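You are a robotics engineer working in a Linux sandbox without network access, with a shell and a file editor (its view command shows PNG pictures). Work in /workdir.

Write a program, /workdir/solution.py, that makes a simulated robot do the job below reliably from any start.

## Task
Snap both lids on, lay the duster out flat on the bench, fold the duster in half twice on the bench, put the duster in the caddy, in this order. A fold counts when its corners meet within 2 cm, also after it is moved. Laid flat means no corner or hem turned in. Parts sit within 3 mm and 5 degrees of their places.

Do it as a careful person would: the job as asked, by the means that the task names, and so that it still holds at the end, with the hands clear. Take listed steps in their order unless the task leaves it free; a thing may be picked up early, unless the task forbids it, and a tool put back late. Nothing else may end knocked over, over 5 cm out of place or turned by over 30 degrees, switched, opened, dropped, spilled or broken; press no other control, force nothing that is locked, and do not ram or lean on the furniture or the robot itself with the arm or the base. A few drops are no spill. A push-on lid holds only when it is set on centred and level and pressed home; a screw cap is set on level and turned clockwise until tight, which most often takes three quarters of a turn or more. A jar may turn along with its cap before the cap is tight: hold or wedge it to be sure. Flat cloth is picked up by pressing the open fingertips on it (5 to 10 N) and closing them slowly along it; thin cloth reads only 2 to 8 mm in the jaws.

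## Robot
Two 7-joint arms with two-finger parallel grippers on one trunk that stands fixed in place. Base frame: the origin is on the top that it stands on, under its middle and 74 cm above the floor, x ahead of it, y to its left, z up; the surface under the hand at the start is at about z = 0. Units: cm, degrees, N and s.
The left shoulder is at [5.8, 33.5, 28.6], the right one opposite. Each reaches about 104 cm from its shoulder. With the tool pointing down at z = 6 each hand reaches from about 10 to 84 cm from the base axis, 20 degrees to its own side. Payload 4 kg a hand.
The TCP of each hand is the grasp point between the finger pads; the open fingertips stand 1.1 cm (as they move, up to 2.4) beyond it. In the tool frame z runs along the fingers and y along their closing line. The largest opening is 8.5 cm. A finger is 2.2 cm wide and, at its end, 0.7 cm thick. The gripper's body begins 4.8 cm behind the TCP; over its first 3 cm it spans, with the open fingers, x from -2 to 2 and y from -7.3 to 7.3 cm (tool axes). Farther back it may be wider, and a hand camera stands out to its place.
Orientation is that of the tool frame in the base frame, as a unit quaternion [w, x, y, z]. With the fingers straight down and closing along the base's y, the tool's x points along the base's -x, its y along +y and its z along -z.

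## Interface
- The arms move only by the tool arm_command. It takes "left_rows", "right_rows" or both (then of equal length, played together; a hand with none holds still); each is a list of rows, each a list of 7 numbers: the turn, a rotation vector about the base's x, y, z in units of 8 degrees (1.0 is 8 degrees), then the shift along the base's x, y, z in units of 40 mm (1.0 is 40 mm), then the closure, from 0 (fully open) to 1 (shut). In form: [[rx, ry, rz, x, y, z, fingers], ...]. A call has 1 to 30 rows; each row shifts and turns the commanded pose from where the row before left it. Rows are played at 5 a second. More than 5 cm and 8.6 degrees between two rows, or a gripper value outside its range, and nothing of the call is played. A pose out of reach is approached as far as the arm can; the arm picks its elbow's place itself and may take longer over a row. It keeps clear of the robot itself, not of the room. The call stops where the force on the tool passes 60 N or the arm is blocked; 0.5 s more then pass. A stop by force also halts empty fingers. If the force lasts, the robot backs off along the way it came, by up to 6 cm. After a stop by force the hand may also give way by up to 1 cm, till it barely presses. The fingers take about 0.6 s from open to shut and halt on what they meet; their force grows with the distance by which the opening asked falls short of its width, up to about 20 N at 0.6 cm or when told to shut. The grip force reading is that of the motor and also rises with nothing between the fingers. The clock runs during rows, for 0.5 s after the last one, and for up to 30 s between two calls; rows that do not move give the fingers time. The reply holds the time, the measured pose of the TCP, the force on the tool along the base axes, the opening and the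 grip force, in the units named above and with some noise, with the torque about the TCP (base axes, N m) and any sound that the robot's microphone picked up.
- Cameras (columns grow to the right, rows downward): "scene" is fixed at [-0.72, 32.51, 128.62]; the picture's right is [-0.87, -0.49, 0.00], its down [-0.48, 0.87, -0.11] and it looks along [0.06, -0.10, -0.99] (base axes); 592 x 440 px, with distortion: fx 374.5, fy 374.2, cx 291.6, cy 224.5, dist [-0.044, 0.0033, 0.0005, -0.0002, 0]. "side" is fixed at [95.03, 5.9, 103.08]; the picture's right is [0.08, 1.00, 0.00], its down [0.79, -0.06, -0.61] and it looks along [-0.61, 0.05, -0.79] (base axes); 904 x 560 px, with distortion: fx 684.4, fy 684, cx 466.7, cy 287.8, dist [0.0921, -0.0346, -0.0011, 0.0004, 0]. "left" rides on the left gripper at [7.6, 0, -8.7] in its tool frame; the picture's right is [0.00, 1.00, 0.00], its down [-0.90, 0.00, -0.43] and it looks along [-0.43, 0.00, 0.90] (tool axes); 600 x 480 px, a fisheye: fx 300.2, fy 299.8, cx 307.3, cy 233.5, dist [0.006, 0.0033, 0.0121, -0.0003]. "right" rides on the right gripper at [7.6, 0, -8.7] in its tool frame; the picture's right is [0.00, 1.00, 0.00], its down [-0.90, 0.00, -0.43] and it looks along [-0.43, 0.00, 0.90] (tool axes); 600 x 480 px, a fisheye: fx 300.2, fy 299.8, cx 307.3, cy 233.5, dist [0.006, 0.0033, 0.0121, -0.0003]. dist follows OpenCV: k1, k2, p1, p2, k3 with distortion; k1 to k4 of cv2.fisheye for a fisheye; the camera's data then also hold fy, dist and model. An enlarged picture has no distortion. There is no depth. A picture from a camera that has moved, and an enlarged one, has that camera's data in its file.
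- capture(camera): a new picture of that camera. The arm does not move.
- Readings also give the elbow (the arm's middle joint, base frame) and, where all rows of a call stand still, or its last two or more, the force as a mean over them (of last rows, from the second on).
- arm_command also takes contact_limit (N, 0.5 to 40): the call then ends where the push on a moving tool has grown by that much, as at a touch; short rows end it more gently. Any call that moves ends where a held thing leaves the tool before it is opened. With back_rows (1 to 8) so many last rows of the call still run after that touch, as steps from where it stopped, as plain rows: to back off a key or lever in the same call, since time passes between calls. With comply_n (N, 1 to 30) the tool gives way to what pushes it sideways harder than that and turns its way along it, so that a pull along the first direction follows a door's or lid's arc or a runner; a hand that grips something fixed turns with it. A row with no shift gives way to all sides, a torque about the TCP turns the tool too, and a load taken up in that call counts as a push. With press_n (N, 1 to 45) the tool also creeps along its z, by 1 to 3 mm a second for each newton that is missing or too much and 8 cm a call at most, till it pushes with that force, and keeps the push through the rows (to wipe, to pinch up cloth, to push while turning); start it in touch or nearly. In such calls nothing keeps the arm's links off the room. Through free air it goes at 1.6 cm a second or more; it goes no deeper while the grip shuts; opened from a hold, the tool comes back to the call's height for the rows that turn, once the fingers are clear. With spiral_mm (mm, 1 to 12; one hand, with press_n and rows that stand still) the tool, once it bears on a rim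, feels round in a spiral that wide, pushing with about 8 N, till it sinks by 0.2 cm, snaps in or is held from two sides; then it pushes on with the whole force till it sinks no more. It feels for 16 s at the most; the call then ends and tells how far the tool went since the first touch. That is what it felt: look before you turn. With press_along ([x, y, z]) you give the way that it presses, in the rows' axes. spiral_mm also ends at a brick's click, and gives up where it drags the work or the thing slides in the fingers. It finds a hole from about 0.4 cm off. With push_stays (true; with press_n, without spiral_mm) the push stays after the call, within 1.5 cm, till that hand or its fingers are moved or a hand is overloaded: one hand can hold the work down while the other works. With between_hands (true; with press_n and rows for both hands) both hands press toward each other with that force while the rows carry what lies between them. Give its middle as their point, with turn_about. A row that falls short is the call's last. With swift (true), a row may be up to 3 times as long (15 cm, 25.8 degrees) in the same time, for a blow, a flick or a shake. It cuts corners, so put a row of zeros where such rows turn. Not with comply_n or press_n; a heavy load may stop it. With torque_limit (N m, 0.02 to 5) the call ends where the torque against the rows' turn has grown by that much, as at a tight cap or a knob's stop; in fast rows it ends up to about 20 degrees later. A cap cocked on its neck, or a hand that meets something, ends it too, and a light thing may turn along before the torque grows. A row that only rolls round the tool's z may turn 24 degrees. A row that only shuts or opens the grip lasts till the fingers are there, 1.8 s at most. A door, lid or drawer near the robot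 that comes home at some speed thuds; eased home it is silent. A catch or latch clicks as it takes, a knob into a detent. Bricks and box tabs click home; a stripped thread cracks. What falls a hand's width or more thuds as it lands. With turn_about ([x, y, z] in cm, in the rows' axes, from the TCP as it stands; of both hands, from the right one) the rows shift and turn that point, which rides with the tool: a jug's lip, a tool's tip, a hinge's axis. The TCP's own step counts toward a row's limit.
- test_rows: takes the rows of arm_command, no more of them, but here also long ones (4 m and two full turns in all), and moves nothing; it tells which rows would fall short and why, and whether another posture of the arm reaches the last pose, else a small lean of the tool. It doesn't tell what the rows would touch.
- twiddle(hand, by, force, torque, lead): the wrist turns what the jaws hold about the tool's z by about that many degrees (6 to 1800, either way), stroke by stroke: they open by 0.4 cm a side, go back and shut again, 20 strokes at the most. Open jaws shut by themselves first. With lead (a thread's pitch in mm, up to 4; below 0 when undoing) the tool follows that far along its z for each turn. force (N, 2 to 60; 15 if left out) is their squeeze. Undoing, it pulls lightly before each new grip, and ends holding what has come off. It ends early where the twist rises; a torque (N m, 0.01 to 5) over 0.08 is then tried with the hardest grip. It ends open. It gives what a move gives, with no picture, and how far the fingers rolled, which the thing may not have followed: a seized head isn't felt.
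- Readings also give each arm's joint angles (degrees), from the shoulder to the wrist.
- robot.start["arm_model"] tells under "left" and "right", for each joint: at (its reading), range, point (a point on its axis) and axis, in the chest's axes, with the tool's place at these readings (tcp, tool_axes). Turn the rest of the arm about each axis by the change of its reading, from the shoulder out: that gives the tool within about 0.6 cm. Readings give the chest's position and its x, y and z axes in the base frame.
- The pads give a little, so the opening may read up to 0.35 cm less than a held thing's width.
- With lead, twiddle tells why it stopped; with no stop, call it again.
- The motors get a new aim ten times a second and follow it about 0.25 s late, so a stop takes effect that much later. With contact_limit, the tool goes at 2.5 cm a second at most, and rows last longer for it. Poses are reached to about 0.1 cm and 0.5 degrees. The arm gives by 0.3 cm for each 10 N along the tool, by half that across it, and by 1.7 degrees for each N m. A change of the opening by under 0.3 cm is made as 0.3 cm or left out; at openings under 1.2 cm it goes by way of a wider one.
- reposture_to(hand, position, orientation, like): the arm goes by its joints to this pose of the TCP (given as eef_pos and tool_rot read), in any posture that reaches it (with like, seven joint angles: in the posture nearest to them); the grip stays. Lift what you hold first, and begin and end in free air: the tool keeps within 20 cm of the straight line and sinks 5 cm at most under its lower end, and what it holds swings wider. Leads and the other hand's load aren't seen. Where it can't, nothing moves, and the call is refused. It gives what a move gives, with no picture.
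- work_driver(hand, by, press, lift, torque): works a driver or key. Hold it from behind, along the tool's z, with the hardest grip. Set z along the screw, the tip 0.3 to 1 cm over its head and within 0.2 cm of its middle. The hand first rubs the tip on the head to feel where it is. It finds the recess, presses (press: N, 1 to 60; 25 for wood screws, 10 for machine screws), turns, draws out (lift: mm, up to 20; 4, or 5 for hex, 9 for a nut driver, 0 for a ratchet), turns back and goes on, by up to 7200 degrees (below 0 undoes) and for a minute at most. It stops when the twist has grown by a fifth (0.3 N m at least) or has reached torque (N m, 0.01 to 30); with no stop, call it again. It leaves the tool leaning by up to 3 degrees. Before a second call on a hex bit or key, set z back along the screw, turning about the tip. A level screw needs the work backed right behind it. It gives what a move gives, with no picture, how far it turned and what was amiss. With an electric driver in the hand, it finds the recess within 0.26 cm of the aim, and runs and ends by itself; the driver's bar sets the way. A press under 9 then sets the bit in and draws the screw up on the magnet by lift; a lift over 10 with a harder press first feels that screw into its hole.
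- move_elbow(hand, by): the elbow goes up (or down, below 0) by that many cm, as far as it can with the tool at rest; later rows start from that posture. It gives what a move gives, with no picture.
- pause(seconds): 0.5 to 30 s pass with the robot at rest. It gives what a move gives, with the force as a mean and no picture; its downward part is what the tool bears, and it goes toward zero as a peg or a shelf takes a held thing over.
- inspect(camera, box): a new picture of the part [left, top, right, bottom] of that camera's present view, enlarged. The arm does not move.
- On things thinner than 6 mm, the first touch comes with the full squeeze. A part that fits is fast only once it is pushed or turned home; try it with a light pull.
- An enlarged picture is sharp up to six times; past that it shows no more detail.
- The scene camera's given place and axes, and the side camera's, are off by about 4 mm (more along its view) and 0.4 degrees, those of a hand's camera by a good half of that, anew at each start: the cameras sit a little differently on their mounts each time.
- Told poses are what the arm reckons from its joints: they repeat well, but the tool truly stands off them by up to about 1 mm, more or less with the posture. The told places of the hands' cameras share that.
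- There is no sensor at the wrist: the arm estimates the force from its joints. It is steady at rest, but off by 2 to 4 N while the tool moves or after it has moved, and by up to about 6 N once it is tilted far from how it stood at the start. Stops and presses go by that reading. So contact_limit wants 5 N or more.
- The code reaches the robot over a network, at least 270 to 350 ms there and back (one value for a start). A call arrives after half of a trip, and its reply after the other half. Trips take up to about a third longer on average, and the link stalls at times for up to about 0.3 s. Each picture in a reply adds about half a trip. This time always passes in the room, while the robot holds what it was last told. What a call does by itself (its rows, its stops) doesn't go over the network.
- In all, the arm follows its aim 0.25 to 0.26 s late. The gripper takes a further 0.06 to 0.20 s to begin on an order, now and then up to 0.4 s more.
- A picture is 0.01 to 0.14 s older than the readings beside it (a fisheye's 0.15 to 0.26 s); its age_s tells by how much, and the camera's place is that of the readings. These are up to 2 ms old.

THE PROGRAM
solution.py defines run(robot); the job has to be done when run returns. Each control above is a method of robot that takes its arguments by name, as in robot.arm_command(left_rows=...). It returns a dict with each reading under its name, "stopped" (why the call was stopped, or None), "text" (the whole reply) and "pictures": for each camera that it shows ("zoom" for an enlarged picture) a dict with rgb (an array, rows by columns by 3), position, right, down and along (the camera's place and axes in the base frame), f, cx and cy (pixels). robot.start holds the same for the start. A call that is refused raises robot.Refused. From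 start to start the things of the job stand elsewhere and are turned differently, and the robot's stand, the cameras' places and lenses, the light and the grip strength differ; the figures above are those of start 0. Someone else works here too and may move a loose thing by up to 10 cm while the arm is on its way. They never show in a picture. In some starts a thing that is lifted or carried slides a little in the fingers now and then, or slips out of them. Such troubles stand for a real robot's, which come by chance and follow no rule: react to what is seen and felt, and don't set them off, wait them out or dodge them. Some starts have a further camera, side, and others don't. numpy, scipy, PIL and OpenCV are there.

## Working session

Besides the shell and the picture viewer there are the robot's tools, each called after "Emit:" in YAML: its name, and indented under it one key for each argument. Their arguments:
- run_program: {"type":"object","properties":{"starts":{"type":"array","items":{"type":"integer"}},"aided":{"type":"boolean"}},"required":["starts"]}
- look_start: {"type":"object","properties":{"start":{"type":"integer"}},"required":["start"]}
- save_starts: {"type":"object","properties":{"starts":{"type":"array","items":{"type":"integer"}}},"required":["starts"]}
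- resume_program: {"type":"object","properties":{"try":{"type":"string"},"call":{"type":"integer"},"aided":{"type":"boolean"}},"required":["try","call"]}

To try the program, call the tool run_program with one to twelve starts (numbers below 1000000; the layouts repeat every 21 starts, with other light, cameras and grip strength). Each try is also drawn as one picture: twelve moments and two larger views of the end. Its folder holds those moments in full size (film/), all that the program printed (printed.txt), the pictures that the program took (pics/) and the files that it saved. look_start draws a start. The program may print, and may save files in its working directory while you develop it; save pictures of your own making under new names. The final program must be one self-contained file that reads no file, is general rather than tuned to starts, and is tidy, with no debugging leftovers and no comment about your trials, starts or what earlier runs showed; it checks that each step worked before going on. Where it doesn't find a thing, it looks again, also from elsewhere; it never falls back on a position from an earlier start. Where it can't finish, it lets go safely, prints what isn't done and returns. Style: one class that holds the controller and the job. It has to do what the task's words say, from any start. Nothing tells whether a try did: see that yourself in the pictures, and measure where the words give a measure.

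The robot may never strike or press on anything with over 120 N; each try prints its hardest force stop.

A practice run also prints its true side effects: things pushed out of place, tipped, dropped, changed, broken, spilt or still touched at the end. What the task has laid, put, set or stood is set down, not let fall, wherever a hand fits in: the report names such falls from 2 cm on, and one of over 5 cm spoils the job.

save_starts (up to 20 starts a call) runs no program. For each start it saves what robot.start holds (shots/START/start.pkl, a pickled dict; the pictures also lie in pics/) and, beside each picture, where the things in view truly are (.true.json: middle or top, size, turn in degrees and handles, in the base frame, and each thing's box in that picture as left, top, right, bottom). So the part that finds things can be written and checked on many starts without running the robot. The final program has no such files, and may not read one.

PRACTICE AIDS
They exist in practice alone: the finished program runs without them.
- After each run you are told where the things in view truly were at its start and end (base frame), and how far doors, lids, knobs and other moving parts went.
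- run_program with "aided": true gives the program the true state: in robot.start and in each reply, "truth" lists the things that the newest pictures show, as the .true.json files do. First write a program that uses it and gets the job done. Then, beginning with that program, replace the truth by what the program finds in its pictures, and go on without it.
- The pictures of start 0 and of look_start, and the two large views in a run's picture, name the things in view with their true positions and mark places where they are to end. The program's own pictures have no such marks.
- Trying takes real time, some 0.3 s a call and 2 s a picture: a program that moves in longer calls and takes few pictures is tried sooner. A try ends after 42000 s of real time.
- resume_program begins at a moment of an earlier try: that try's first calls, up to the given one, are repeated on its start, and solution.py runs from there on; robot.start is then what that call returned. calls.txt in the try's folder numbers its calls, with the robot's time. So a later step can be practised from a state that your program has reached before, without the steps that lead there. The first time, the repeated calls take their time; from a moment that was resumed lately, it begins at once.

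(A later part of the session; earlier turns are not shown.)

```bash
cd /workdir; cat > summ.py <<'E'
import pickle, json, glob, sys
import numpy as np
d=pickle.load(open('shots/0/start.pkl','rb'))
for k,v in d.items():
    if k!='pictures': print(k, ':', v)
print({c:{k:(v if k!='rgb' else v.shape) for k,v in p.items()} for c,p in d['pictures'].items()})
for s in range(21):
    try: d=pickle.load(open(f'shots/{s}/start.pkl','rb'))
    except: continue
    print('==',s, d['left_eef_pos'], d['right_eef_pos'], d['chest position'], list(d['pictures']), d['pictures']['scene']['position'])
    seen=set()
    for f in glob.glob(f'shots/{s}/pics/*.true.json'):
        for t in json.load(open(f))['things']:
            t.pop('box',None)
            k=json.dumps(t)
            if k in seen: continue
            seen.add(k)
    oth=[]
    for k in sorted(seen):
        t=json.loads(k)
        if t['name'] in('pot lid','duster','bench','caddy') or 'pot' in t['name']: print('  ',k)
        else: oth.append(t['name'])
    print('   others',oth)
E
python3 summ.py
```

```text
stopped : None
text : clock: 0.0
left_eef_pos: [41.98, 57.4, 26.24]
left_tool_rot: [0.001, 0.0, 1.0, 0.0]
left_contact_force: [0.0, 0.0, 0.0]
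left_ft_torque: [0.0, 0.0, 0.0]
left_gripper_width: 8.53
left_grip_force: 0.0
left_joint angles: [-19.0, 19.8, 21.3, 91.8, -7.6, 69.8, -138.2]
left_elbow: [19.48, 38.19, 68.09]
right_eef_pos: [37.58, 0.9, 25.35]
right_tool_rot: [0.0, -0.001, 1.0, 0.0]
right_contact_force: [0.0, 0.0, 0.0]
right_ft_torque: [0.0, 0.0, 0.0]
right_gripper_width: 8.53
right_grip_force: 0.1
right_joint angles: [44.9, 23.7, -3.0, 86.4, 1.3, 69.9, 132.0]
right_elbow: [18.4, -21.51, 67.11]
chest position: [-0.0, 0.01, 28.58]
chest axes: [[1.0, -0.0002, 0.0], [0.0002, 1.0, 0.0], [0.0, 0.0, 1.0]]
clock : 0.0
left_eef_pos : [41.98, 57.4, 26.24]
left_tool_rot : [0.001, 0.0, 1.0, 0.0]
left_contact_force : [0.0, 0.0, 0.0]
left_ft_torque : [0.0, 0.0, 0.0]
left_gripper_width : 8.53
left_grip_force : 0.0
left_joint angles : [-19.0, 19.8, 21.3, 91.8, -7.6, 69.8, -138.2]
left_elbow : [19.48, 38.19, 68.09]
right_eef_pos : [37.58, 0.9, 25.35]
right_tool_rot : [0.0, -0.001, 1.0, 0.0]
right_contact_force : [0.0, 0.0, 0.0]
right_ft_torque : [0.0, 0.0, 0.0]
right_gripper_width : 8.53
right_grip_force : 0.1
right_joint angles : [44.9, 23.7, -3.0, 86.4, 1.3, 69.9, 132.0]
right_elbow : [18.4, -21.51, 67.11]
chest position : [-0.0, 0.01, 28.58]
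chest axes : [[1.0, -0.0002, 0.0], [0.0002, 1.0, 0.0], [0.0, 0.0, 1.0]]
arm_model : {'left': {'at': [-18.97, 19.8, 21.34, 91.78, -7.56, 69.78, -138.2], 'range': [[-175.0, 175.0], [-126.0, 126.0], [-175.0, 175.0], [2.0, 145.0], [-175.0, 175.0], [-117.0, 117.0], [-175.0, 175.0]], 'point': [[6.0, 33.0, -12.83], [5.83, 33.51, 0.0], [12.36, 36.43, 19.8], [19.49, 38.25, 39.51], [34.49, 50.79, 32.25], [41.92, 57.4, 28.6], [41.95, 57.4, 11.86]], 'axis': [[0.0, 0.0, -1.0], [-0.325, 0.9457, 0.0], [0.3203, 0.1101, 0.9409], [-0.6265, 0.7696, 0.1232], [0.7003, 0.6252, -0.3446], [-0.6661, 0.7459, -0.0002], [0.0011, 0.0007, -1.0]], 'slides': [False, False, False, False, False, False, False], 'tcp': [41.96, 57.41, -2.35], 'tool_axes': [[-1.0, 0.0006, -0.0011], [0.0006, 1.0, 0.0007], [0.0011, 0.0007, -1.0]]}, 'right': {'at': [44.86, 23.73, -3.01, 86.42, 1.29, 69.94, 132.01], 'range': [[-175.0, 175.0], [-126.0, 126.0], [-175.0, 175.0], [2.0, 145.0], [-175.0, 175.0], [-117.0, 117.0], [-175.0, 175.0]], 'point': [[6.0, -33.0, -12.83], [6.38, -33.38, 0.0], [12.83, -27.86, 19.26], [18.36, -21.46, 38.54], [30.97, -6.47, 31.38], [37.61, 0.94, 27.74], [37.58, 0.94, 10.99]], 'axis': [[0.0, 0.0, 1.0], [-0.7053, 0.7089, 0.0], [-0.2853, -0.2839, -0.9154], [-0.7384, 0.674, 0.0211], [-0.6276, -0.6984, 0.3439], [-0.7438, 0.6684, 0.0001], [0.0007, 0.0007, 1.0]], 'slides': [False, False, False, False, False, False, False], 'tcp': [37.57, 0.93, -3.21], 'tool_axes': [[-1.0, -0.0012, 0.0007], [-0.0012, 1.0, -0.0007], [-0.0007, -0.0007, -1.0]]}}
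{'scene': {'position': array([ -0.72,  32.51, 128.62]), 'right': array([-0.873 , -0.4877,  0.    ]), 'down': array([-0.4846,  0.8674, -0.1133]), 'along': array([ 0.0553, -0.0989, -0.9936]), 'f': 374.5, 'cx': 291.6, 'cy': 224.5, 'fy': 374.2, 'dist': array([-0.044 ,  0.0033,  0.0005, -0.0002,  0.    ]), 'model': 'radial', 'age_s': 0.029, 'rgb': (440, 592, 3)}, 'right': {'position': array([30.04,  0.99, 34.03]), 'right': array([-1.e-03,  1.e+00,  3.e-04]), 'down': array([9.025e-01, 7.000e-04, 4.308e-01]), 'along': array([ 4.307e-01,  7.000e-04, -9.025e-01]), 'f': 300.2, 'cx': 307.3, 'cy': 233.5, 'fy': 299.8, 'dist': array([ 0.006 ,  0.0033,  0.0121, -0.0003]), 'model': 'fisheye', 'age_s': 0.202, 'rgb': (480, 600, 3)}, 'left': {'position': array([34.39, 57.45, 34.84]), 'right': array([9.0e-04, 1.0e+00, 1.6e-03]), 'down': array([ 0.9016, -0.0014,  0.4324]), 'along': array([ 0.4324,  0.001 , -0.9016]), 'f': 300.2, 'cx': 307.3, 'cy': 233.5, 'fy': 299.8, 'dist': array([ 0.006 ,  0.0033,  0.0121, -0.0003]), 'model': 'fisheye', 'age_s': 0.245, 'rgb': (480, 600, 3)}, 'side': {'position': array([ 95.03,   5.9 , 103.08]), 'right': array([0.078 , 0.9969, 0.    ]), 'down': array([ 0.7878, -0.0617, -0.6129]), 'along': array([-0.611 ,  0.0478, -0.7902]), 'f': 684.4, 'cx': 466.7, 'cy': 287.8, 'fy': 684.0, 'dist': array([ 0.0921, -0.0346, -0.0011,  0.0004,  0.    ]), 'model': 'radial', 'age_s': 0.05, 'rgb': (560, 904, 3)}}
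== 0 [41.98, 57.4, 26.24] [37.58, 0.9, 25.35] [-0.0, 0.01, 28.58] ['scene', 'right', 'left', 'side'] [ -0.72  32.51 128.62]
   {"name": "bench", "top": [16.5, 35.0, 0.0], "size": [162.0, 78.0], "yaw": -90.0}
   {"name": "caddy", "centre": [34.8, -25.5, 2.3], "size": [27.0, 30.0, 4.6], "yaw": 28.0, "tilt": 0, "foot_top_z": [0.0, 4.6]}
   {"name": "caddy", "top": [36.5, -28.7, 0.6], "size": [25.8, 21.6], "yaw": -152.0}
   {"name": "duster", "centre": [29.8, 3.9, 2.4], "corners": [[39.7, 2.2, 0.1], [25.2, 14.1, 0.1], [23.0, 10.0, 0.6], [28.1, -5.6, 1.8]], "top_z": 7.6, "own_corners": [[34.2, 11.5, 0.1], [39.7, 2.2, 0.1], [26.8, 6.6, 5.6], [25.2, 14.1, 0.1]], "lies_open": 0.2}
   {"name": "pot lid", "centre": [20.3, -20.7, 3.0], "size": [4.5, 4.5, 1.5], "yaw": 28.0, "tilt": 0, "foot_top_z": [2.2, 3.7]}
   {"name": "pot lid", "centre": [39.1, -10.8, 3.0], "size": [4.5, 4.5, 1.5], "yaw": 28.0, "tilt": 0, "foot_top_z": [2.2, 3.7]}
   others ['red lead', 'red plug', 'red plug', 'yellow lead', 'yellow plug', 'yellow plug']
== 1 [39.17, 43.67, 31.6] [37.58, -1.42, 34.21] [-0.01, 0.0, 28.59] ['scene', 'right', 'left', 'side'] [ -3.99  47.81 154.5 ]
   {"name": "bench", "top": [16.5, 25.0, 0.0], "size": [162.0, 78.0], "yaw": -90.0}
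   {"name": "caddy", "centre": [39.5, -25.6, 2.3], "size": [27.0, 30.0, 4.6], "yaw": 89.0, "tilt": 0, "foot_top_z": [0.0, 4.6]}
   {"name": "caddy", "top": [43.1, -25.7, 0.6], "size": [25.8, 21.6], "yaw": -91.0}
   {"name": "duster", "centre": [27.6, 0.0, 2.3], "corners": [[37.6, -3.1, 1.7], [34.0, 6.0, 2.8], [22.6, 8.5, 0.7], [23.9, -8.6, 2.3]], "top_z": 6.4, "own_corners": [[32.9, 3.4, 0.1], [37.6, -3.1, 1.7], [24.3, 1.0, 6.0], [23.2, 9.8, 0.4]], "lies_open": 0.19}
   {"name": "pot lid", "centre": [28.3, -36.0, 3.0], "size": [4.5, 4.5, 1.5], "yaw": 89.0, "tilt": 0, "foot_top_z": [2.2, 3.7]}
   {"name": "pot lid", "centre": [28.7, -14.8, 3.0], "size": [4.5, 4.5, 1.5], "yaw": 89.0, "tilt": 0, "foot_top_z": [2.2, 3.7]}
   others ['red plug', 'yellow lead', 'yellow plug', 'yellow plug']
== 2 [40.07, 54.89, 29.22] [37.21, 5.54, 24.65] [-0.01, -0.0, 28.59] ['scene', 'right', 'left', 'side'] [ -9.73  14.95 118.7 ]
   {"name": "bench", "top": [16.5, 35.0, 0.0], "size": [162.0, 78.0], "yaw": -90.0}
   {"name": "caddy", "centre": [28.5, -17.1, 2.3], "size": [27.0, 30.0, 4.6], "yaw": -86.0, "tilt": 0, "foot_top_z": [0.0, 4.6]}
   {"name": "caddy", "top": [24.9, -17.4, 0.6], "size": [25.8, 21.6], "yaw": 94.0}
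   {"name": "duster", "centre": [32.7, 6.8, 2.1], "corners": [[41.6, 0.7, 0.1], [39.7, 13.4, 1.3], [25.1, 13.1, 0.3], [25.4, -0.1, 2.3]], "top_z": 8.0, "own_corners": [[39.1, 8.1, 0.1], [41.6, 0.7, 0.1], [32.8, 8.2, 6.3], [33.0, 16.3, 0.1]], "lies_open": 0.23}
   {"name": "pot lid", "centre": [38.7, -5.7, 3.0], "size": [4.5, 4.5, 1.5], "yaw": -86.0, "tilt": 0, "foot_top_z": [2.2, 3.7]}
   {"name": "pot lid", "centre": [40.3, -26.9, 3.0], "size": [4.5, 4.5, 1.5], "yaw": -86.0, "tilt": 0, "foot_top_z": [2.2, 3.7]}
   others ['red plug', 'yellow lead', 'yellow plug', 'yellow plug']
== 3 [42.07, 34.46, 34.31] [45.4, -7.37, 27.42] [0.03, -0.0, 28.58] ['scene', 'right', 'left', 'side'] [  7.06  28.31 125.15]
   {"name": "bench", "top": [16.5, 25.0, 0.0], "size": [162.0, 78.0], "yaw": -90.0}
   {"name": "caddy", "centre": [29.4, -31.5, 2.3], "size": [27.0, 30.0, 4.6], "yaw": 97.0, "tilt": 0, "foot_top_z": [0.0, 4.6]}
   {"name": "caddy", "top": [33.0, -31.1, 0.6], "size": [25.8, 21.6], "yaw": -83.0}
   {"name": "duster", "centre": [31.4, -6.4, 2.2], "corners": [[40.6, -8.9, 0.1], [37.6, 0.6, 2.3], [23.4, 2.6, 0.1], [29.0, -15.9, 0.3]], "top_z": 7.0, "own_corners": [[35.5, 0.4, 0.1], [40.6, -8.9, 0.1], [28.4, -4.2, 5.1], [23.4, 2.6, 0.1]], "lies_open": 0.2}
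   {"name": "pot lid", "centre": [17.2, -22.3, 3.0], "size": [4.5, 4.5, 1.5], "yaw": 97.0, "tilt": 0, "foot_top_z": [2.2, 3.7]}
   {"name": "pot lid", "centre": [19.8, -43.4, 3.0], "size": [4.5, 4.5, 1.5], "yaw": 97.0, "tilt": 0, "foot_top_z": [2.2, 3.7]}
   others ['yellow plug']
== 4 [49.8, 56.06, 29.09] [37.57, 1.91, 31.26] [-0.01, 0.0, 28.6] ['scene', 'right', 'left', 'side'] [ -7.34  48.86 118.35]
   {"name": "bench", "top": [16.5, 35.0, 0.0], "size": [162.0, 78.0], "yaw": -90.0}
   {"name": "caddy", "centre": [31.1, -25.0, 2.3], "size": [27.0, 30.0, 4.6], "yaw": -72.0, "tilt": 0, "foot_top_z": [0.0, 4.6]}
   {"name": "caddy", "top": [27.7, -26.1, 0.6], "size": [25.8, 21.6], "yaw": 108.0}
   {"name": "duster", "centre": [32.8, 6.6, 1.9], "corners": [[41.5, 0.3, 0.4], [40.9, 10.7, 1.3], [25.4, 14.2, 2.3], [26.2, -0.4, 1.5]], "top_z": 4.8, "own_corners": [[38.2, 8.0, 0.7], [41.5, 0.3, 0.4], [32.2, 10.9, 4.3], [24.5, 13.1, 0.4]], "lies_open": 0.21}
   {"name": "pot lid", "centre": [38.3, -11.5, 3.0], "size": [4.5, 4.5, 1.5], "yaw": -72.0, "tilt": 0, "foot_top_z": [2.2, 3.7]}
   {"name": "pot lid", "centre": [44.8, -31.7, 3.0], "size": [4.5, 4.5, 1.5], "yaw": -72.0, "tilt": 0, "foot_top_z": [2.2, 3.7]}
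   others ['red lead', 'red plug', 'yellow lead', 'yellow plug', 'yellow plug']
== 5 [48.72, 57.31, 24.36] [37.61, 0.94, 24.24] [-0.01, 0.01, 28.57] ['scene', 'right', 'left', 'side'] [  8.99  47.86 153.38]
   {"name": "bench", "top": [16.5, 35.0, 0.0], "size": [162.0, 78.0], "yaw": -90.0}
   {"name": "caddy", "centre": [29.4, -17.1, 2.3], "size": [27.0, 30.0, 4.6], "yaw": -92.0, "tilt": 0, "foot_top_z": [0.0, 4.6]}
   {"name": "caddy", "top": [25.8, -17.0, 0.6], "size": [25.8, 21.6], "yaw": 88.0}
   {"name": "duster", "centre": [26.1, 10.9, 2.1], "corners": [[37.2, 9.7, 1.8], [33.7, 16.4, 1.9], [17.4, 17.3, 1.6], [20.5, 3.3, 0.1]], "top_z": 7.0, "own_corners": [[32.4, 15.0, 0.1], [37.2, 9.7, 1.8], [18.9, 11.1, 2.9], [18.5, 18.5, 0.1]], "lies_open": 0.2}
   {"name": "pot lid", "centre": [40.0, -28.1, 3.0], "size": [4.5, 4.5, 1.5], "yaw": -92.0, "tilt": 0, "foot_top_z": [2.2, 3.7]}
   {"name": "pot lid", "centre": [40.8, -6.9, 3.0], "size": [4.5, 4.5, 1.5], "yaw": -92.0, "tilt": 0, "foot_top_z": [2.2, 3.7]}
   others ['red lead', 'red plug', 'yellow lead', 'yellow plug', 'yellow plug']
== 6 [51.64, 56.24, 24.77] [37.44, 3.67, 26.08] [0.01, -0.01, 28.56] ['scene', 'right', 'left', 'side'] [-11.09  38.37 156.94]
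   {"name": "bench", "top": [16.5, 35.0, 0.0], "size": [162.0, 78.0], "yaw": -90.0}
   {"name": "caddy", "centre": [32.0, -19.7, 2.3], "size": [27.0, 30.0, 4.6], "yaw": -28.0, "tilt": 0, "foot_top_z": [0.0, 4.6]}
   {"name": "caddy", "top": [30.3, -22.9, 0.6], "size": [25.8, 21.6], "yaw": 152.0}
   {"name": "duster", "centre": [26.1, 6.4, 2.0], "corners": [[36.4, 1.9, 0.5], [36.5, 10.8, 0.1], [18.9, 14.1, 1.1], [21.5, -1.9, 2.2]], "top_z": 5.3, "own_corners": [[36.5, 10.8, 0.1], [36.4, 1.9, 0.5], [23.7, 10.6, 4.4], [22.5, 14.1, 0.1]], "lies_open": 0.21}
   {"name": "pot lid", "centre": [27.7, -5.0, 3.0], "size": [4.5, 4.5, 1.5], "yaw": -28.0, "tilt": 0, "foot_top_z": [2.2, 3.7]}
   {"name": "pot lid", "centre": [46.5, -14.9, 3.0], "size": [4.5, 4.5, 1.5], "yaw": -28.0, "tilt": 0, "foot_top_z": [2.2, 3.7]}
   others ['red lead', 'red plug', 'yellow lead', 'yellow plug', 'yellow plug']
== 7 [44.86, 60.42, 25.01] [37.29, 5.05, 35.09] [0.01, -0.01, 28.57] ['scene', 'right', 'left', 'side'] [ 11.72  48.39 123.13]
   {"name": "bench", "top": [16.5, 35.0, 0.0], "size": [162.0, 78.0], "yaw": -90.0}
   {"name": "caddy", "centre": [32.0, -22.6, 2.3], "size": [27.0, 30.0, 4.6], "yaw": 7.0, "tilt": 0, "foot_top_z": [0.0, 4.6]}
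   {"name": "caddy", "top": [32.5, -26.2, 0.6], "size": [25.8, 21.6], "yaw": -173.0}
   {"name": "duster", "centre": [32.0, 6.6, 1.9], "corners": [[40.6, 1.4, 0.2], [39.3, 11.2, 0.1], [25.3, 15.1, 0.5], [27.2, -1.5, 1.8]], "top_z": 6.0, "own_corners": [[39.3, 11.2, 0.1], [40.6, 1.4, 0.2], [30.8, 10.8, 4.0], [25.3, 15.1, 0.5]], "lies_open": 0.2}
   {"name": "pot lid", "centre": [20.1, -13.1, 3.0], "size": [4.5, 4.5, 1.5], "yaw": 7.0, "tilt": 0, "foot_top_z": [2.2, 3.7]}
   {"name": "pot lid", "centre": [41.1, -10.3, 3.0], "size": [4.5, 4.5, 1.5], "yaw": 7.0, "tilt": 0, "foot_top_z": [2.2, 3.7]}
   others ['listening rig', 'red lead', 'red plug', 'red plug', 'yellow lead', 'yellow plug', 'yellow plug']
== 8 [43.04, 61.67, 25.6] [37.5, 3.29, 26.08] [-0.01, 0.0, 28.59] ['scene', 'right', 'left', 'side'] [  2.24  39.57 128.19]
   {"name": "bench", "top": [16.5, 35.0, 0.0], "size": [162.0, 78.0], "yaw": -90.0}
   {"name": "caddy", "centre": [33.1, -26.9, 2.3], "size": [27.0, 30.0, 4.6], "yaw": 48.0, "tilt": 0, "foot_top_z": [0.0, 4.6]}
   {"name": "caddy", "top": [35.8, -29.3, 0.6], "size": [25.8, 21.6], "yaw": -132.0}
   {"name": "duster", "centre": [30.4, 10.8, 1.8], "corners": [[40.7, 9.0, 0.2], [37.6, 19.2, 0.1], [19.1, 8.2, 1.2], [26.1, 1.7, 1.8]], "top_z": 6.0, "own_corners": [[37.6, 19.2, 0.1], [40.7, 9.0, 0.2], [25.1, 11.3, 0.1], [24.3, 20.0, 0.1]], "lies_open": 0.26}
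   {"name": "pot lid", "centre": [17.8, -27.5, 3.0], "size": [4.5, 4.5, 1.5], "yaw": 48.0, "tilt": 0, "foot_top_z": [2.2, 3.7]}
   {"name": "pot lid", "centre": [32.0, -11.7, 3.0], "size": [4.5, 4.5, 1.5], "yaw": 48.0, "tilt": 0, "foot_top_z": [2.2, 3.7]}
   others ['listening rig', 'red lead', 'red plug', 'red plug', 'yellow lead', 'yellow plug', 'yellow plug']
== 9 [43.26, 61.56, 24.83] [37.61, 0.28, 34.51] [-0.0, -0.01, 28.59] ['scene', 'right', 'left', 'side'] [  0.77  45.   124.3 ]
   {"name": "bench", "top": [16.5, 35.0, 0.0], "size": [162.0, 78.0], "yaw": -90.0}
   {"name": "caddy", "centre": [35.6, -22.2, 2.3], "size": [27.0, 30.0, 4.6], "yaw": 16.0, "tilt": 0, "foot_top_z": [0.0, 4.6]}
   {"name": "caddy", "top": [36.6, -25.7, 0.6], "size": [25.8, 21.6], "yaw": -164.0}
   {"name": "duster", "centre": [28.5, 5.2, 1.9], "corners": [[37.4, 6.2, 0.1], [26.1, 16.3, 0.2], [20.0, 0.5, 1.0], [36.9, -1.2, 0.5]], "top_z": 6.0, "own_corners": [[34.4, 6.4, 0.1], [36.9, -1.2, 0.5], [24.2, 9.9, 1.2], [26.1, 16.3, 0.2]], "lies_open": 0.21}
   {"name": "pot lid", "centre": [22.3, -14.6, 3.0], "size": [4.5, 4.5, 1.5], "yaw": 16.0, "tilt": 0, "foot_top_z": [2.2, 3.7]}
   {"name": "pot lid", "centre": [42.7, -8.7, 3.0], "size": [4.5, 4.5, 1.5], "yaw": 16.0, "tilt": 0, "foot_top_z": [2.2, 3.7]}
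   others ['listening rig', 'red lead', 'red plug', 'red plug', 'yellow lead', 'yellow plug', 'yellow plug']
== 10 [45.96, 51.09, 30.5] [37.58, 1.59, 29.99] [0.03, -0.01, 28.58] ['scene', 'right', 'left', 'side'] [ -0.81  34.79 125.77]
   {"name": "bench", "top": [16.5, 35.0, 0.0], "size": [162.0, 78.0], "yaw": -90.0}
   {"name": "caddy", "centre": [33.1, -19.4, 2.3], "size": [27.0, 30.0, 4.6], "yaw": 55.0, "tilt": 0, "foot_top_z": [0.0, 4.6]}
   {"name": "caddy", "top": [36.0, -21.5, 0.6], "size": [25.8, 21.6], "yaw": -125.0}
   {"name": "duster", "centre": [26.5, 4.6, 2.0], "corners": [[34.8, -0.4, 0.1], [33.1, 10.0, 0.1], [20.7, 10.9, 0.8], [21.4, -3.0, 0.2]], "top_z": 5.9, "own_corners": [[33.1, 10.0, 0.1], [34.8, -0.4, 0.1], [28.0, 7.9, 4.7], [23.2, 13.1, 0.1]], "lies_open": 0.19}
   {"name": "pot lid", "centre": [18.0, -21.8, 3.0], "size": [4.5, 4.5, 1.5], "yaw": 55.0, "tilt": 0, "foot_top_z": [2.2, 3.7]}
   {"name": "pot lid", "centre": [30.1, -4.4, 3.0], "size": [4.5, 4.5, 1.5], "yaw": 55.0, "tilt": 0, "foot_top_z": [2.2, 3.7]}
   others ['yellow lead', 'yellow plug', 'yellow plug']
== 11 [35.38, 53.48, 34.07] [37.33, 4.71, 30.93] [-0.02, -0.01, 28.56] ['scene', 'right', 'left', 'side'] [ 58.27  12.88 116.94]
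   {"name": "bench", "top": [16.5, 35.0, 0.0], "size": [162.0, 78.0], "yaw": -90.0}
   {"name": "caddy", "top": [31.4, -20.7, 0.6], "size": [25.8, 21.6], "yaw": -9.0}
   {"name": "duster", "centre": [24.1, 7.5, 2.1], "corners": [[34.1, 3.1, 0.1], [31.6, 12.6, 3.4], [19.2, 16.4, 1.0], [18.1, -0.1, 0.1]], "top_z": 6.1, "own_corners": [[30.2, 10.9, 0.1], [34.1, 3.1, 0.1], [24.0, 9.7, 5.5], [22.3, 14.6, 0.1]], "lies_open": 0.2}
   {"name": "pot lid", "centre": [18.8, -33.6, 3.0], "size": [4.5, 4.5, 1.5], "yaw": 171.0, "tilt": 0, "foot_top_z": [2.2, 3.7]}
   {"name": "pot lid", "centre": [39.8, -36.8, 3.0], "size": [4.5, 4.5, 1.5], "yaw": 171.0, "tilt": 0, "foot_top_z": [2.2, 3.7]}
   others ['yellow lead', 'yellow plug', 'yellow plug']
== 12 [39.31, 53.6, 33.64] [45.13, 8.87, 29.01] [-0.01, -0.0, 28.59] ['scene', 'right', 'left', 'side'] [  7.83  40.64 121.36]
   {"name": "bench", "top": [16.5, 35.0, 0.0], "size": [162.0, 78.0], "yaw": -90.0}
   {"name": "caddy", "top": [34.8, -19.5, 0.6], "size": [25.8, 21.6], "yaw": -21.0}
   {"name": "duster", "centre": [26.7, 4.8, 2.4], "corners": [[35.9, 2.5, 0.1], [30.7, 12.4, 2.1], [17.0, 8.1, 0.4], [27.4, -4.4, 1.1]], "top_z": 6.8, "own_corners": [[30.7, 8.7, 0.1], [35.9, 2.5, 0.1], [22.3, 7.9, 5.1], [17.0, 8.1, 0.4]], "lies_open": 0.19}
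   {"name": "pot lid", "centre": [19.7, -29.4, 3.0], "size": [4.5, 4.5, 1.5], "yaw": 159.0, "tilt": 0, "foot_top_z": [2.2, 3.7]}
   {"name": "pot lid", "centre": [39.5, -37.0, 3.0], "size": [4.5, 4.5, 1.5], "yaw": 159.0, "tilt": 0, "foot_top_z": [2.2, 3.7]}
   others ['yellow lead', 'yellow plug', 'yellow plug']
== 13 [43.64, 32.41, 27.62] [44.62, -11.02, 33.0] [0.01, -0.0, 28.58] ['scene', 'right', 'left', 'side'] [ 45.88 -18.75 155.94]
   {"name": "bench", "top": [16.5, 25.0, 0.0], "size": [162.0, 78.0], "yaw": -90.0}
   {"name": "caddy", "centre": [30.9, -29.9, 2.3], "size": [27.0, 30.0, 4.6], "yaw": 165.0, "tilt": 0, "foot_top_z": [0.0, 4.6]}
   {"name": "caddy", "top": [31.8, -26.4, 0.6], "size": [25.8, 21.6], "yaw": -15.0}
   {"name": "duster", "centre": [23.6, -5.3, 2.1], "corners": [[33.7, -6.8, 0.1], [28.9, 2.3, 0.5], [13.0, -2.9, 0.6], [20.1, -12.3, 2.7]], "top_z": 6.1, "own_corners": [[27.3, 0.0, 0.1], [33.7, -6.8, 0.1], [17.6, -1.9, 1.5], [13.8, -1.8, 0.1]], "lies_open": 0.19}
   {"name": "pot lid", "centre": [17.8, -37.7, 3.0], "size": [4.5, 4.5, 1.5], "yaw": 165.0, "tilt": 0, "foot_top_z": [2.2, 3.7]}
   {"name": "pot lid", "centre": [38.2, -43.3, 3.0], "size": [4.5, 4.5, 1.5], "yaw": 165.0, "tilt": 0, "foot_top_z": [2.2, 3.7]}
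   others ['yellow plug']
== 14 [51.16, 30.69, 28.89] [44.87, -10.14, 26.18] [0.0, -0.01, 28.58] ['scene', 'right', 'left', 'side'] [ 59.83 -11.5  121.7 ]
   {"name": "bench", "top": [16.5, 25.0, 0.0], "size": [162.0, 78.0], "yaw": -90.0}
   {"name": "caddy", "centre": [33.3, -34.9, 2.3], "size": [27.0, 30.0, 4.6], "yaw": -152.0, "tilt": 0, "foot_top_z": [0.0, 4.6]}
   {"name": "caddy", "top": [31.6, -31.7, 0.6], "size": [25.8, 21.6], "yaw": 28.0}
   {"name": "duster", "centre": [23.5, -3.5, 2.4], "corners": [[27.0, 5.7, 0.1], [21.1, 4.7, 1.3], [16.0, -8.8, 3.1], [31.5, -10.8, 0.9]], "top_z": 8.1, "own_corners": [[29.7, -3.1, 0.1], [31.5, -10.8, 0.9], [20.5, 0.4, 5.5], [27.0, 5.7, 0.1]], "lies_open": 0.19}
   {"name": "pot lid", "centre": [29.0, -49.6, 3.0], "size": [4.5, 4.5, 1.5], "yaw": -152.0, "tilt": 0, "foot_top_z": [2.2, 3.7]}
   {"name": "pot lid", "centre": [47.8, -39.7, 3.0], "size": [4.5, 4.5, 1.5], "yaw": -152.0, "tilt": 0, "foot_top_z": [2.2, 3.7]}
   others []
== 15 [48.84, 39.28, 24.96] [37.61, -1.42, 31.48] [-0.0, 0.01, 28.58] ['scene', 'right', 'left', 'side'] [ -9.04  28.07 125.56]
   {"name": "bench", "top": [16.5, 25.0, 0.0], "size": [162.0, 78.0], "yaw": -90.0}
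   {"name": "caddy", "top": [35.3, -35.9, 0.6], "size": [25.8, 21.6], "yaw": -102.0}
   {"name": "duster", "centre": [23.3, -2.2, 1.8], "corners": [[32.3, 2.5, 0.1], [16.2, 5.9, 1.7], [13.1, -9.1, 1.2], [35.1, -3.5, 1.4]], "top_z": 6.9, "own_corners": [[29.4, 1.8, 0.1], [35.1, -3.5, 1.4], [16.6, -3.6, 0.1], [20.7, 4.6, 0.7]], "lies_open": 0.26}
   {"name": "pot lid", "centre": [18.9, -43.4, 3.0], "size": [4.5, 4.5, 1.5], "yaw": 78.0, "tilt": 0, "foot_top_z": [2.2, 3.7]}
   {"name": "pot lid", "centre": [23.2, -22.6, 3.0], "size": [4.5, 4.5, 1.5], "yaw": 78.0, "tilt": 0, "foot_top_z": [2.2, 3.7]}
   others ['yellow lead', 'yellow plug', 'yellow plug']
== 16 [39.97, 44.11, 34.87] [37.34, 4.98, 31.69] [-0.0, -0.0, 28.59] ['scene', 'right', 'left', 'side'] [ -1.06  37.53 152.38]
   {"name": "bench", "top": [16.5, 35.0, 0.0], "size": [162.0, 78.0], "yaw": -90.0}
   {"name": "caddy", "centre": [31.7, -12.7, 2.4], "size": [27.0, 30.0, 4.6], "yaw": 122.0, "tilt": 0, "foot_top_z": [0.0, 4.7]}
   {"name": "caddy", "top": [34.7, -10.8, 0.7], "size": [25.8, 21.6], "yaw": -58.0}
   {"name": "duster", "centre": [32.0, 10.1, 2.1], "corners": [[41.5, 12.0, 0.4], [28.1, 20.5, 0.1], [22.8, 13.4, 0.1], [30.7, 2.2, 4.1]], "top_z": 6.5, "own_corners": [[38.5, 11.9, 0.1], [41.6, 5.8, 0.4], [22.8, 13.4, 0.1], [28.1, 20.5, 0.1]], "lies_open": 0.21}
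   {"name": "pot lid", "centre": [16.7, -9.7, 3.0], "size": [4.5, 4.5, 1.5], "yaw": 122.0, "tilt": 0, "foot_top_z": [2.2, 3.7]}
   {"name": "pot lid", "centre": [28.1, -27.6, 3.0], "size": [4.5, 4.5, 1.5], "yaw": 122.0, "tilt": 0, "foot_top_z": [2.2, 3.7]}
   others []
== 17 [43.22, 62.93, 29.15] [37.62, 0.02, 30.07] [0.0, -0.0, 28.59] ['scene', 'right', 'left', 'side'] [ -5.72  55.17 154.82]
   {"name": "bench", "top": [16.5, 35.0, 0.0], "size": [162.0, 78.0], "yaw": -90.0}
   {"name": "caddy", "centre": [33.1, -20.0, 2.3], "size": [27.0, 30.0, 4.6], "yaw": 4.0, "tilt": 0, "foot_top_z": [0.0, 4.6]}
   {"name": "caddy", "top": [33.3, -23.6, 0.6], "size": [25.8, 21.6], "yaw": -176.0}
   {"name": "duster", "centre": [29.3, 10.9, 2.1], "corners": [[38.4, 11.3, 0.5], [24.0, 19.0, 0.1], [21.2, 12.6, 1.4], [29.3, 1.2, 0.2]], "top_z": 6.4, "own_corners": [[32.3, 15.9, 0.1], [38.3, 9.9, 0.1], [26.6, 12.4, 5.8], [24.0, 19.0, 0.1]], "lies_open": 0.19}
   {"name": "pot lid", "centre": [21.8, -9.7, 3.0], "size": [4.5, 4.5, 1.5], "yaw": 4.0, "tilt": 0, "foot_top_z": [2.2, 3.7]}
   {"name": "pot lid", "centre": [42.9, -8.3, 3.0], "size": [4.5, 4.5, 1.5], "yaw": 4.0, "tilt": 0, "foot_top_z": [2.2, 3.7]}
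   others ['listening rig', 'red lead', 'red plug', 'red plug', 'yellow lead', 'yellow plug', 'yellow plug']
== 18 [47.22, 42.45, 31.34] [37.48, 3.3, 26.83] [-0.0, 0.01, 28.58] ['scene', 'right', 'left', 'side'] [ 20.61  34.79 125.51]
   {"name": "bench", "top": [16.5, 30.0, 0.0], "size": [162.0, 78.0], "yaw": -90.0}
   {"name": "caddy", "centre": [28.6, -35.2, 2.3], "size": [27.0, 30.0, 4.6], "yaw": 1.0, "tilt": 0, "foot_top_z": [0.0, 4.6]}
   {"name": "caddy", "top": [28.7, -38.8, 0.6], "size": [25.8, 21.6], "yaw": -179.0}
   {"name": "duster", "centre": [33.7, 0.2, 2.0], "corners": [[44.3, -0.3, 0.2], [38.2, 7.6, 2.9], [22.9, 4.9, 0.8], [29.7, -8.4, 1.0]], "top_z": 6.0, "own_corners": [[38.1, 6.0, 0.1], [44.3, -0.3, 0.2], [26.0, 0.9, 0.2], [25.2, 6.3, 0.1]], "lies_open": 0.21}
   {"name": "pot lid", "centre": [17.8, -24.4, 3.0], "size": [4.5, 4.5, 1.5], "yaw": 1.0, "tilt": 0, "foot_top_z": [2.2, 3.7]}
   {"name": "pot lid", "centre": [39.0, -24.0, 3.0], "size": [4.5, 4.5, 1.5], "yaw": 1.0, "tilt": 0, "foot_top_z": [2.2, 3.7]}
   others ['yellow lead', 'yellow plug']
== 19 [43.6, 53.09, 32.09] [45.19, 8.37, 26.88] [-0.01, -0.0, 28.58] ['scene', 'right', 'left', 'side'] [ -0.62  37.13 122.87]
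   {"name": "bench", "top": [16.5, 35.0, 0.0], "size": [162.0, 78.0], "yaw": -90.0}
   {"name": "caddy", "centre": [39.2, -18.2, 2.3], "size": [27.0, 30.0, 4.6], "yaw": 82.0, "tilt": 0, "foot_top_z": [0.0, 4.6]}
   {"name": "caddy", "top": [42.8, -18.7, 0.6], "size": [25.8, 21.6], "yaw": -98.0}
   {"name": "duster", "centre": [35.9, 5.6, 1.9], "corners": [[46.2, 3.6, 0.7], [32.7, 15.5, 0.1], [24.4, 4.5, 1.2], [33.8, -2.4, 2.0]], "top_z": 6.6, "own_corners": [[41.9, 9.0, 0.1], [46.3, 2.3, 0.1], [29.1, 7.1, 0.1], [32.7, 15.5, 0.1]], "lies_open": 0.25}
   {"name": "pot lid", "centre": [26.9, -27.2, 3.0], "size": [4.5, 4.5, 1.5], "yaw": 82.0, "tilt": 0, "foot_top_z": [2.2, 3.7]}
   {"name": "pot lid", "centre": [29.7, -6.2, 3.0], "size": [4.5, 4.5, 1.5], "yaw": 82.0, "tilt": 0, "foot_top_z": [2.2, 3.7]}
   others ['yellow lead', 'yellow plug', 'yellow plug']
== 20 [40.71, 48.59, 29.5] [37.56, 1.91, 30.95] [0.01, -0.0, 28.57] ['scene', 'right', 'left', 'side'] [ -6.94  37.9  123.76]
   {"name": "bench", "top": [16.5, 35.0, 0.0], "size": [162.0, 78.0], "yaw": -90.0}
   {"name": "caddy", "centre": [34.0, -20.3, 2.3], "size": [27.0, 30.0, 4.6], "yaw": 22.0, "tilt": 0, "foot_top_z": [0.0, 4.6]}
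   {"name": "caddy", "top": [35.3, -23.6, 0.6], "size": [25.8, 21.6], "yaw": -158.0}
   {"name": "duster", "centre": [31.4, 10.5, 2.2], "corners": [[40.8, 8.0, 0.1], [36.5, 18.1, 3.0], [23.1, 18.7, 0.1], [25.9, 3.5, 0.5]], "top_z": 6.2, "own_corners": [[35.5, 17.6, 0.1], [40.8, 8.0, 0.1], [28.2, 12.7, 5.0], [23.1, 18.7, 0.1]], "lies_open": 0.2}
   {"name": "pot lid", "centre": [20.1, -14.0, 3.0], "size": [4.5, 4.5, 1.5], "yaw": 22.0, "tilt": 0, "foot_top_z": [2.2, 3.7]}
   {"name": "pot lid", "centre": [39.8, -6.2, 3.0], "size": [4.5, 4.5, 1.5], "yaw": 22.0, "tilt": 0, "foot_top_z": [2.2, 3.7]}
   others ['yellow lead', 'yellow plug', 'yellow plug']
```

```bash
cd /workdir; mkdir -p v; cat > mont.py <<'E'
import pickle, sys, numpy as np, cv2
def mont(ims, cols, scale=1.0):
    h=max(i.shape[0] for i in ims); w=max(i.shape[1] for i in ims)
    rows=(len(ims)+cols-1)//cols
    M=np.zeros((rows*h,cols*w,3),np.uint8)
    for k,i in enumerate(ims):
        M[k//cols*h:k//cols*h+i.shape[0],k%cols*w:k%cols*w+i.shape[1]]=i
    return cv2.resize(M,None,fx=scale,fy=scale,interpolation=cv2.INTER_AREA)
if __name__=='__main__':
    cam=sys.argv[1]; a,b=int(sys.argv[2]),int(sys.argv[3]); 
    ims=[]
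    for s in range(a,b):
        d=pickle.load(open(f'shots/{s}/start.pkl','rb'))
        if cam not in d['pictures']: continue
        im=d['pictures'][cam]['rgb'][:,:,::-1].copy()
        cv2.putText(im,str(s),(10,30),0,1,(0,255,0),2)
        ims.append(im)
    cv2.imwrite('v/m_%s.png'%cam,mont(ims,int(sys.argv[4]),float(sys.argv[5])))
E
python3 mont.py right 0 20 5 0.66; python3 mont.py scene 0 20 5 0.66; python3 mont.py side 0 20 5 0.44; python3 -c "
import pickle
for s in range(40):
    d=pickle.load(open(f'shots/{s}/start.pkl','rb')); print(s,[(c,p['rgb'].shape[:2],p['f'],p['model'], p['position'].round(0).tolist()) for c,p in d['pictures'].items() if c!='left'])
"
```

```text
0 [('scene', (440, 592), 374.5, 'radial', [-1.0, 33.0, 129.0]), ('right', (480, 600), 300.2, 'fisheye', [30.0, 1.0, 34.0]), ('side', (560, 904), 684.4, 'radial', [95.0, 6.0, 103.0])]
1 [('scene', (440, 592), 451.7, 'radial', [-4.0, 48.0, 154.0]), ('right', (480, 600), 300.2, 'fisheye', [30.0, -1.0, 43.0]), ('side', (560, 904), 639.4, 'radial', [109.0, 37.0, 73.0])]
2 [('scene', (440, 592), 444.4, 'radial', [-10.0, 15.0, 119.0]), ('right', (480, 600), 300.2, 'fisheye', [30.0, 6.0, 33.0]), ('side', (560, 904), 753.8, 'radial', [103.0, -37.0, 108.0])]
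3 [('scene', (440, 592), 304.5, 'radial', [7.0, 28.0, 125.0]), ('right', (480, 600), 300.2, 'fisheye', [38.0, -7.0, 36.0]), ('side', (560, 904), 611.6, 'radial', [59.0, 58.0, 105.0])]
4 [('scene', (440, 592), 333.6, 'radial', [-7.0, 49.0, 118.0]), ('right', (480, 600), 300.2, 'fisheye', [30.0, 2.0, 40.0]), ('side', (560, 904), 654.9, 'radial', [98.0, -1.0, 89.0])]
5 [('scene', (440, 592), 470.5, 'radial', [9.0, 48.0, 153.0]), ('right', (480, 600), 300.2, 'fisheye', [30.0, 1.0, 33.0]), ('side', (560, 904), 703.0, 'radial', [87.0, 13.0, 94.0])]
6 [('scene', (440, 592), 540.6, 'radial', [-11.0, 38.0, 157.0]), ('right', (480, 600), 300.2, 'fisheye', [30.0, 4.0, 35.0]), ('side', (560, 904), 595.6, 'radial', [91.0, -8.0, 96.0])]
7 [('scene', (440, 592), 340.4, 'radial', [12.0, 48.0, 123.0]), ('right', (480, 600), 300.2, 'fisheye', [30.0, 5.0, 44.0]), ('side', (560, 904), 661.8, 'radial', [106.0, -6.0, 78.0])]
8 [('scene', (440, 592), 337.4, 'radial', [2.0, 40.0, 128.0]), ('right', (480, 600), 300.2, 'fisheye', [30.0, 3.0, 35.0]), ('side', (560, 904), 517.5, 'radial', [98.0, -38.0, 85.0])]
9 [('scene', (440, 592), 341.3, 'radial', [1.0, 45.0, 124.0]), ('right', (480, 600), 300.2, 'fisheye', [30.0, 0.0, 43.0]), ('side', (560, 904), 604.6, 'radial', [109.0, -24.0, 72.0])]
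10 [('scene', (440, 592), 347.8, 'radial', [-1.0, 35.0, 126.0]), ('right', (480, 600), 300.2, 'fisheye', [30.0, 2.0, 39.0]), ('side', (560, 904), 753.8, 'radial', [141.0, 56.0, 90.0])]
11 [('scene', (440, 592), 424.3, 'radial', [58.0, 13.0, 117.0]), ('right', (480, 600), 300.2, 'fisheye', [30.0, 5.0, 40.0]), ('side', (560, 904), 753.8, 'radial', [134.0, 39.0, 94.0])]
12 [('scene', (440, 592), 301.8, 'radial', [8.0, 41.0, 121.0]), ('right', (480, 600), 300.2, 'fisheye', [38.0, 9.0, 38.0]), ('side', (560, 904), 623.4, 'radial', [95.0, -1.0, 91.0])]
13 [('scene', (440, 592), 537.9, 'radial', [46.0, -19.0, 156.0]), ('right', (480, 600), 300.2, 'fisheye', [37.0, -11.0, 42.0]), ('side', (560, 904), 753.8, 'radial', [146.0, 38.0, 145.0])]
14 [('scene', (440, 592), 400.2, 'radial', [60.0, -12.0, 122.0]), ('right', (480, 600), 300.2, 'fisheye', [37.0, -10.0, 35.0]), ('side', (560, 904), 620.4, 'radial', [106.0, 35.0, 84.0])]
15 [('scene', (440, 592), 326.1, 'radial', [-9.0, 28.0, 126.0]), ('right', (480, 600), 300.2, 'fisheye', [30.0, -1.0, 40.0]), ('side', (560, 904), 753.8, 'radial', [137.0, 34.0, 100.0])]
16 [('scene', (440, 592), 481.8, 'radial', [-1.0, 38.0, 152.0]), ('right', (480, 600), 300.2, 'fisheye', [30.0, 5.0, 40.0]), ('side', (560, 904), 619.4, 'radial', [102.0, -14.0, 70.0])]
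17 [('scene', (440, 592), 465.1, 'radial', [-6.0, 55.0, 155.0]), ('right', (480, 600), 300.2, 'fisheye', [30.0, 0.0, 39.0]), ('side', (560, 904), 583.4, 'radial', [100.0, -18.0, 77.0])]
18 [('scene', (440, 592), 381.4, 'radial', [21.0, 35.0, 126.0]), ('right', (480, 600), 300.2, 'fisheye', [30.0, 3.0, 35.0]), ('side', (560, 904), 663.1, 'radial', [108.0, 12.0, 79.0])]
19 [('scene', (440, 592), 363.2, 'radial', [-1.0, 37.0, 123.0]), ('right', (480, 600), 300.2, 'fisheye', [38.0, 8.0, 36.0]), ('side', (560, 904), 552.5, 'radial', [96.0, -7.0, 93.0])]
20 [('scene', (440, 592), 361.4, 'radial', [-7.0, 38.0, 124.0]), ('right', (480, 600), 300.2, 'fisheye', [30.0, 2.0, 40.0]), ('side', (560, 904), 753.8, 'radial', [134.0, -25.0, 97.0])]
21 [('scene', (440, 592), 388.0, 'radial', [21.0, 51.0, 126.0]), ('right', (480, 600), 300.2, 'fisheye', [30.0, 0.0, 34.0]), ('side', (560, 904), 446.5, 'radial', [72.0, -37.0, 106.0])]
22 [('scene', (440, 592), 572.7, 'radial', [61.0, 7.0, 155.0]), ('right', (480, 600), 300.2, 'fisheye', [30.0, -2.0, 35.0]), ('side', (560, 904), 691.8, 'radial', [108.0, -19.0, 72.0])]
23 [('scene', (440, 592), 365.7, 'radial', [-8.0, 43.0, 117.0]), ('right', (480, 600), 300.2, 'fisheye', [30.0, 3.0, 44.0]), ('side', (560, 904), 753.8, 'radial', [100.0, 20.0, 127.0])]
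24 [('scene', (440, 592), 421.1, 'radial', [46.0, -9.0, 121.0]), ('right', (480, 600), 300.2, 'fisheye', [30.0, -1.0, 35.0]), ('side', (560, 904), 753.8, 'radial', [120.0, 49.0, 108.0])]
25 [('scene', (440, 592), 381.2, 'radial', [-9.0, 37.0, 122.0]), ('right', (480, 600), 300.2, 'fisheye', [30.0, 3.0, 33.0]), ('side', (560, 904), 753.8, 'radial', [114.0, 26.0, 124.0])]
26 [('scene', (440, 592), 376.6, 'radial', [-11.0, 37.0, 118.0]), ('right', (480, 600), 300.2, 'fisheye', [30.0, 4.0, 40.0]), ('side', (560, 904), 562.9, 'radial', [86.0, -30.0, 76.0])]
27 [('scene', (440, 592), 349.6, 'radial', [51.0, -11.0, 119.0]), ('right', (480, 600), 300.2, 'fisheye', [30.0, 6.0, 38.0]), ('side', (560, 904), 753.8, 'radial', [129.0, -4.0, 108.0])]
28 [('scene', (440, 592), 442.7, 'radial', [1.0, 22.0, 127.0]), ('right', (480, 600), 300.2, 'fisheye', [29.0, 7.0, 33.0]), ('side', (560, 904), 646.5, 'radial', [89.0, 3.0, 100.0])]
29 [('scene', (440, 592), 347.0, 'radial', [-1.0, 51.0, 124.0]), ('right', (480, 600), 300.2, 'fisheye', [37.0, 9.0, 37.0]), ('side', (560, 904), 616.7, 'radial', [103.0, 25.0, 96.0])]
30 [('scene', (440, 592), 408.6, 'radial', [-3.0, 37.0, 126.0]), ('right', (480, 600), 300.2, 'fisheye', [29.0, 6.0, 31.0]), ('side', (560, 904), 572.4, 'radial', [103.0, -21.0, 82.0])]
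31 [('scene', (440, 592), 374.2, 'radial', [-9.0, 36.0, 124.0]), ('right', (480, 600), 300.2, 'fisheye', [30.0, 6.0, 35.0]), ('side', (560, 904), 753.8, 'radial', [129.0, -8.0, 112.0])]
32 [('scene', (440, 592), 304.7, 'radial', [-6.0, 50.0, 116.0]), ('right', (480, 600), 300.2, 'fisheye', [30.0, -0.0, 35.0]), ('side', (560, 904), 609.7, 'radial', [111.0, 4.0, 71.0])]
33 [('scene', (440, 592), 334.6, 'radial', [-6.0, 35.0, 120.0]), ('right', (480, 600), 300.2, 'fisheye', [30.0, 4.0, 43.0]), ('side', (560, 904), 644.3, 'radial', [68.0, 87.0, 79.0])]
34 [('scene', (440, 592), 517.5, 'radial', [56.0, -10.0, 155.0]), ('right', (480, 600), 300.2, 'fisheye', [37.0, -10.0, 36.0]), ('side', (560, 904), 753.8, 'radial', [139.0, 9.0, 92.0])]
35 [('scene', (440, 592), 320.0, 'radial', [39.0, -21.0, 126.0]), ('right', (480, 600), 300.2, 'fisheye', [36.0, -14.0, 42.0]), ('side', (560, 904), 753.8, 'radial', [104.0, 54.0, 129.0])]
36 [('scene', (440, 592), 328.3, 'radial', [-9.0, 36.0, 124.0]), ('right', (480, 600), 300.2, 'fisheye', [38.0, -7.0, 34.0]), ('side', (560, 904), 646.4, 'radial', [113.0, -15.0, 73.0])]
37 [('scene', (440, 592), 467.9, 'radial', [1.0, 48.0, 151.0]), ('right', (480, 600), 300.2, 'fisheye', [30.0, 5.0, 39.0]), ('side', (560, 904), 688.8, 'radial', [105.0, 7.0, 73.0])]
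38 [('scene', (440, 592), 359.3, 'radial', [-8.0, 48.0, 118.0]), ('right', (480, 600), 300.2, 'fisheye', [30.0, 3.0, 37.0]), ('side', (560, 904), 680.2, 'radial', [109.0, -12.0, 70.0])]
39 [('scene', (440, 592), 572.7, 'radial', [131.0, -20.0, 101.0]), ('right', (480, 600), 300.2, 'fisheye', [30.0, 3.0, 38.0]), ('side', (560, 904), 753.8, 'radial', [166.0, 33.0, 123.0])]
```

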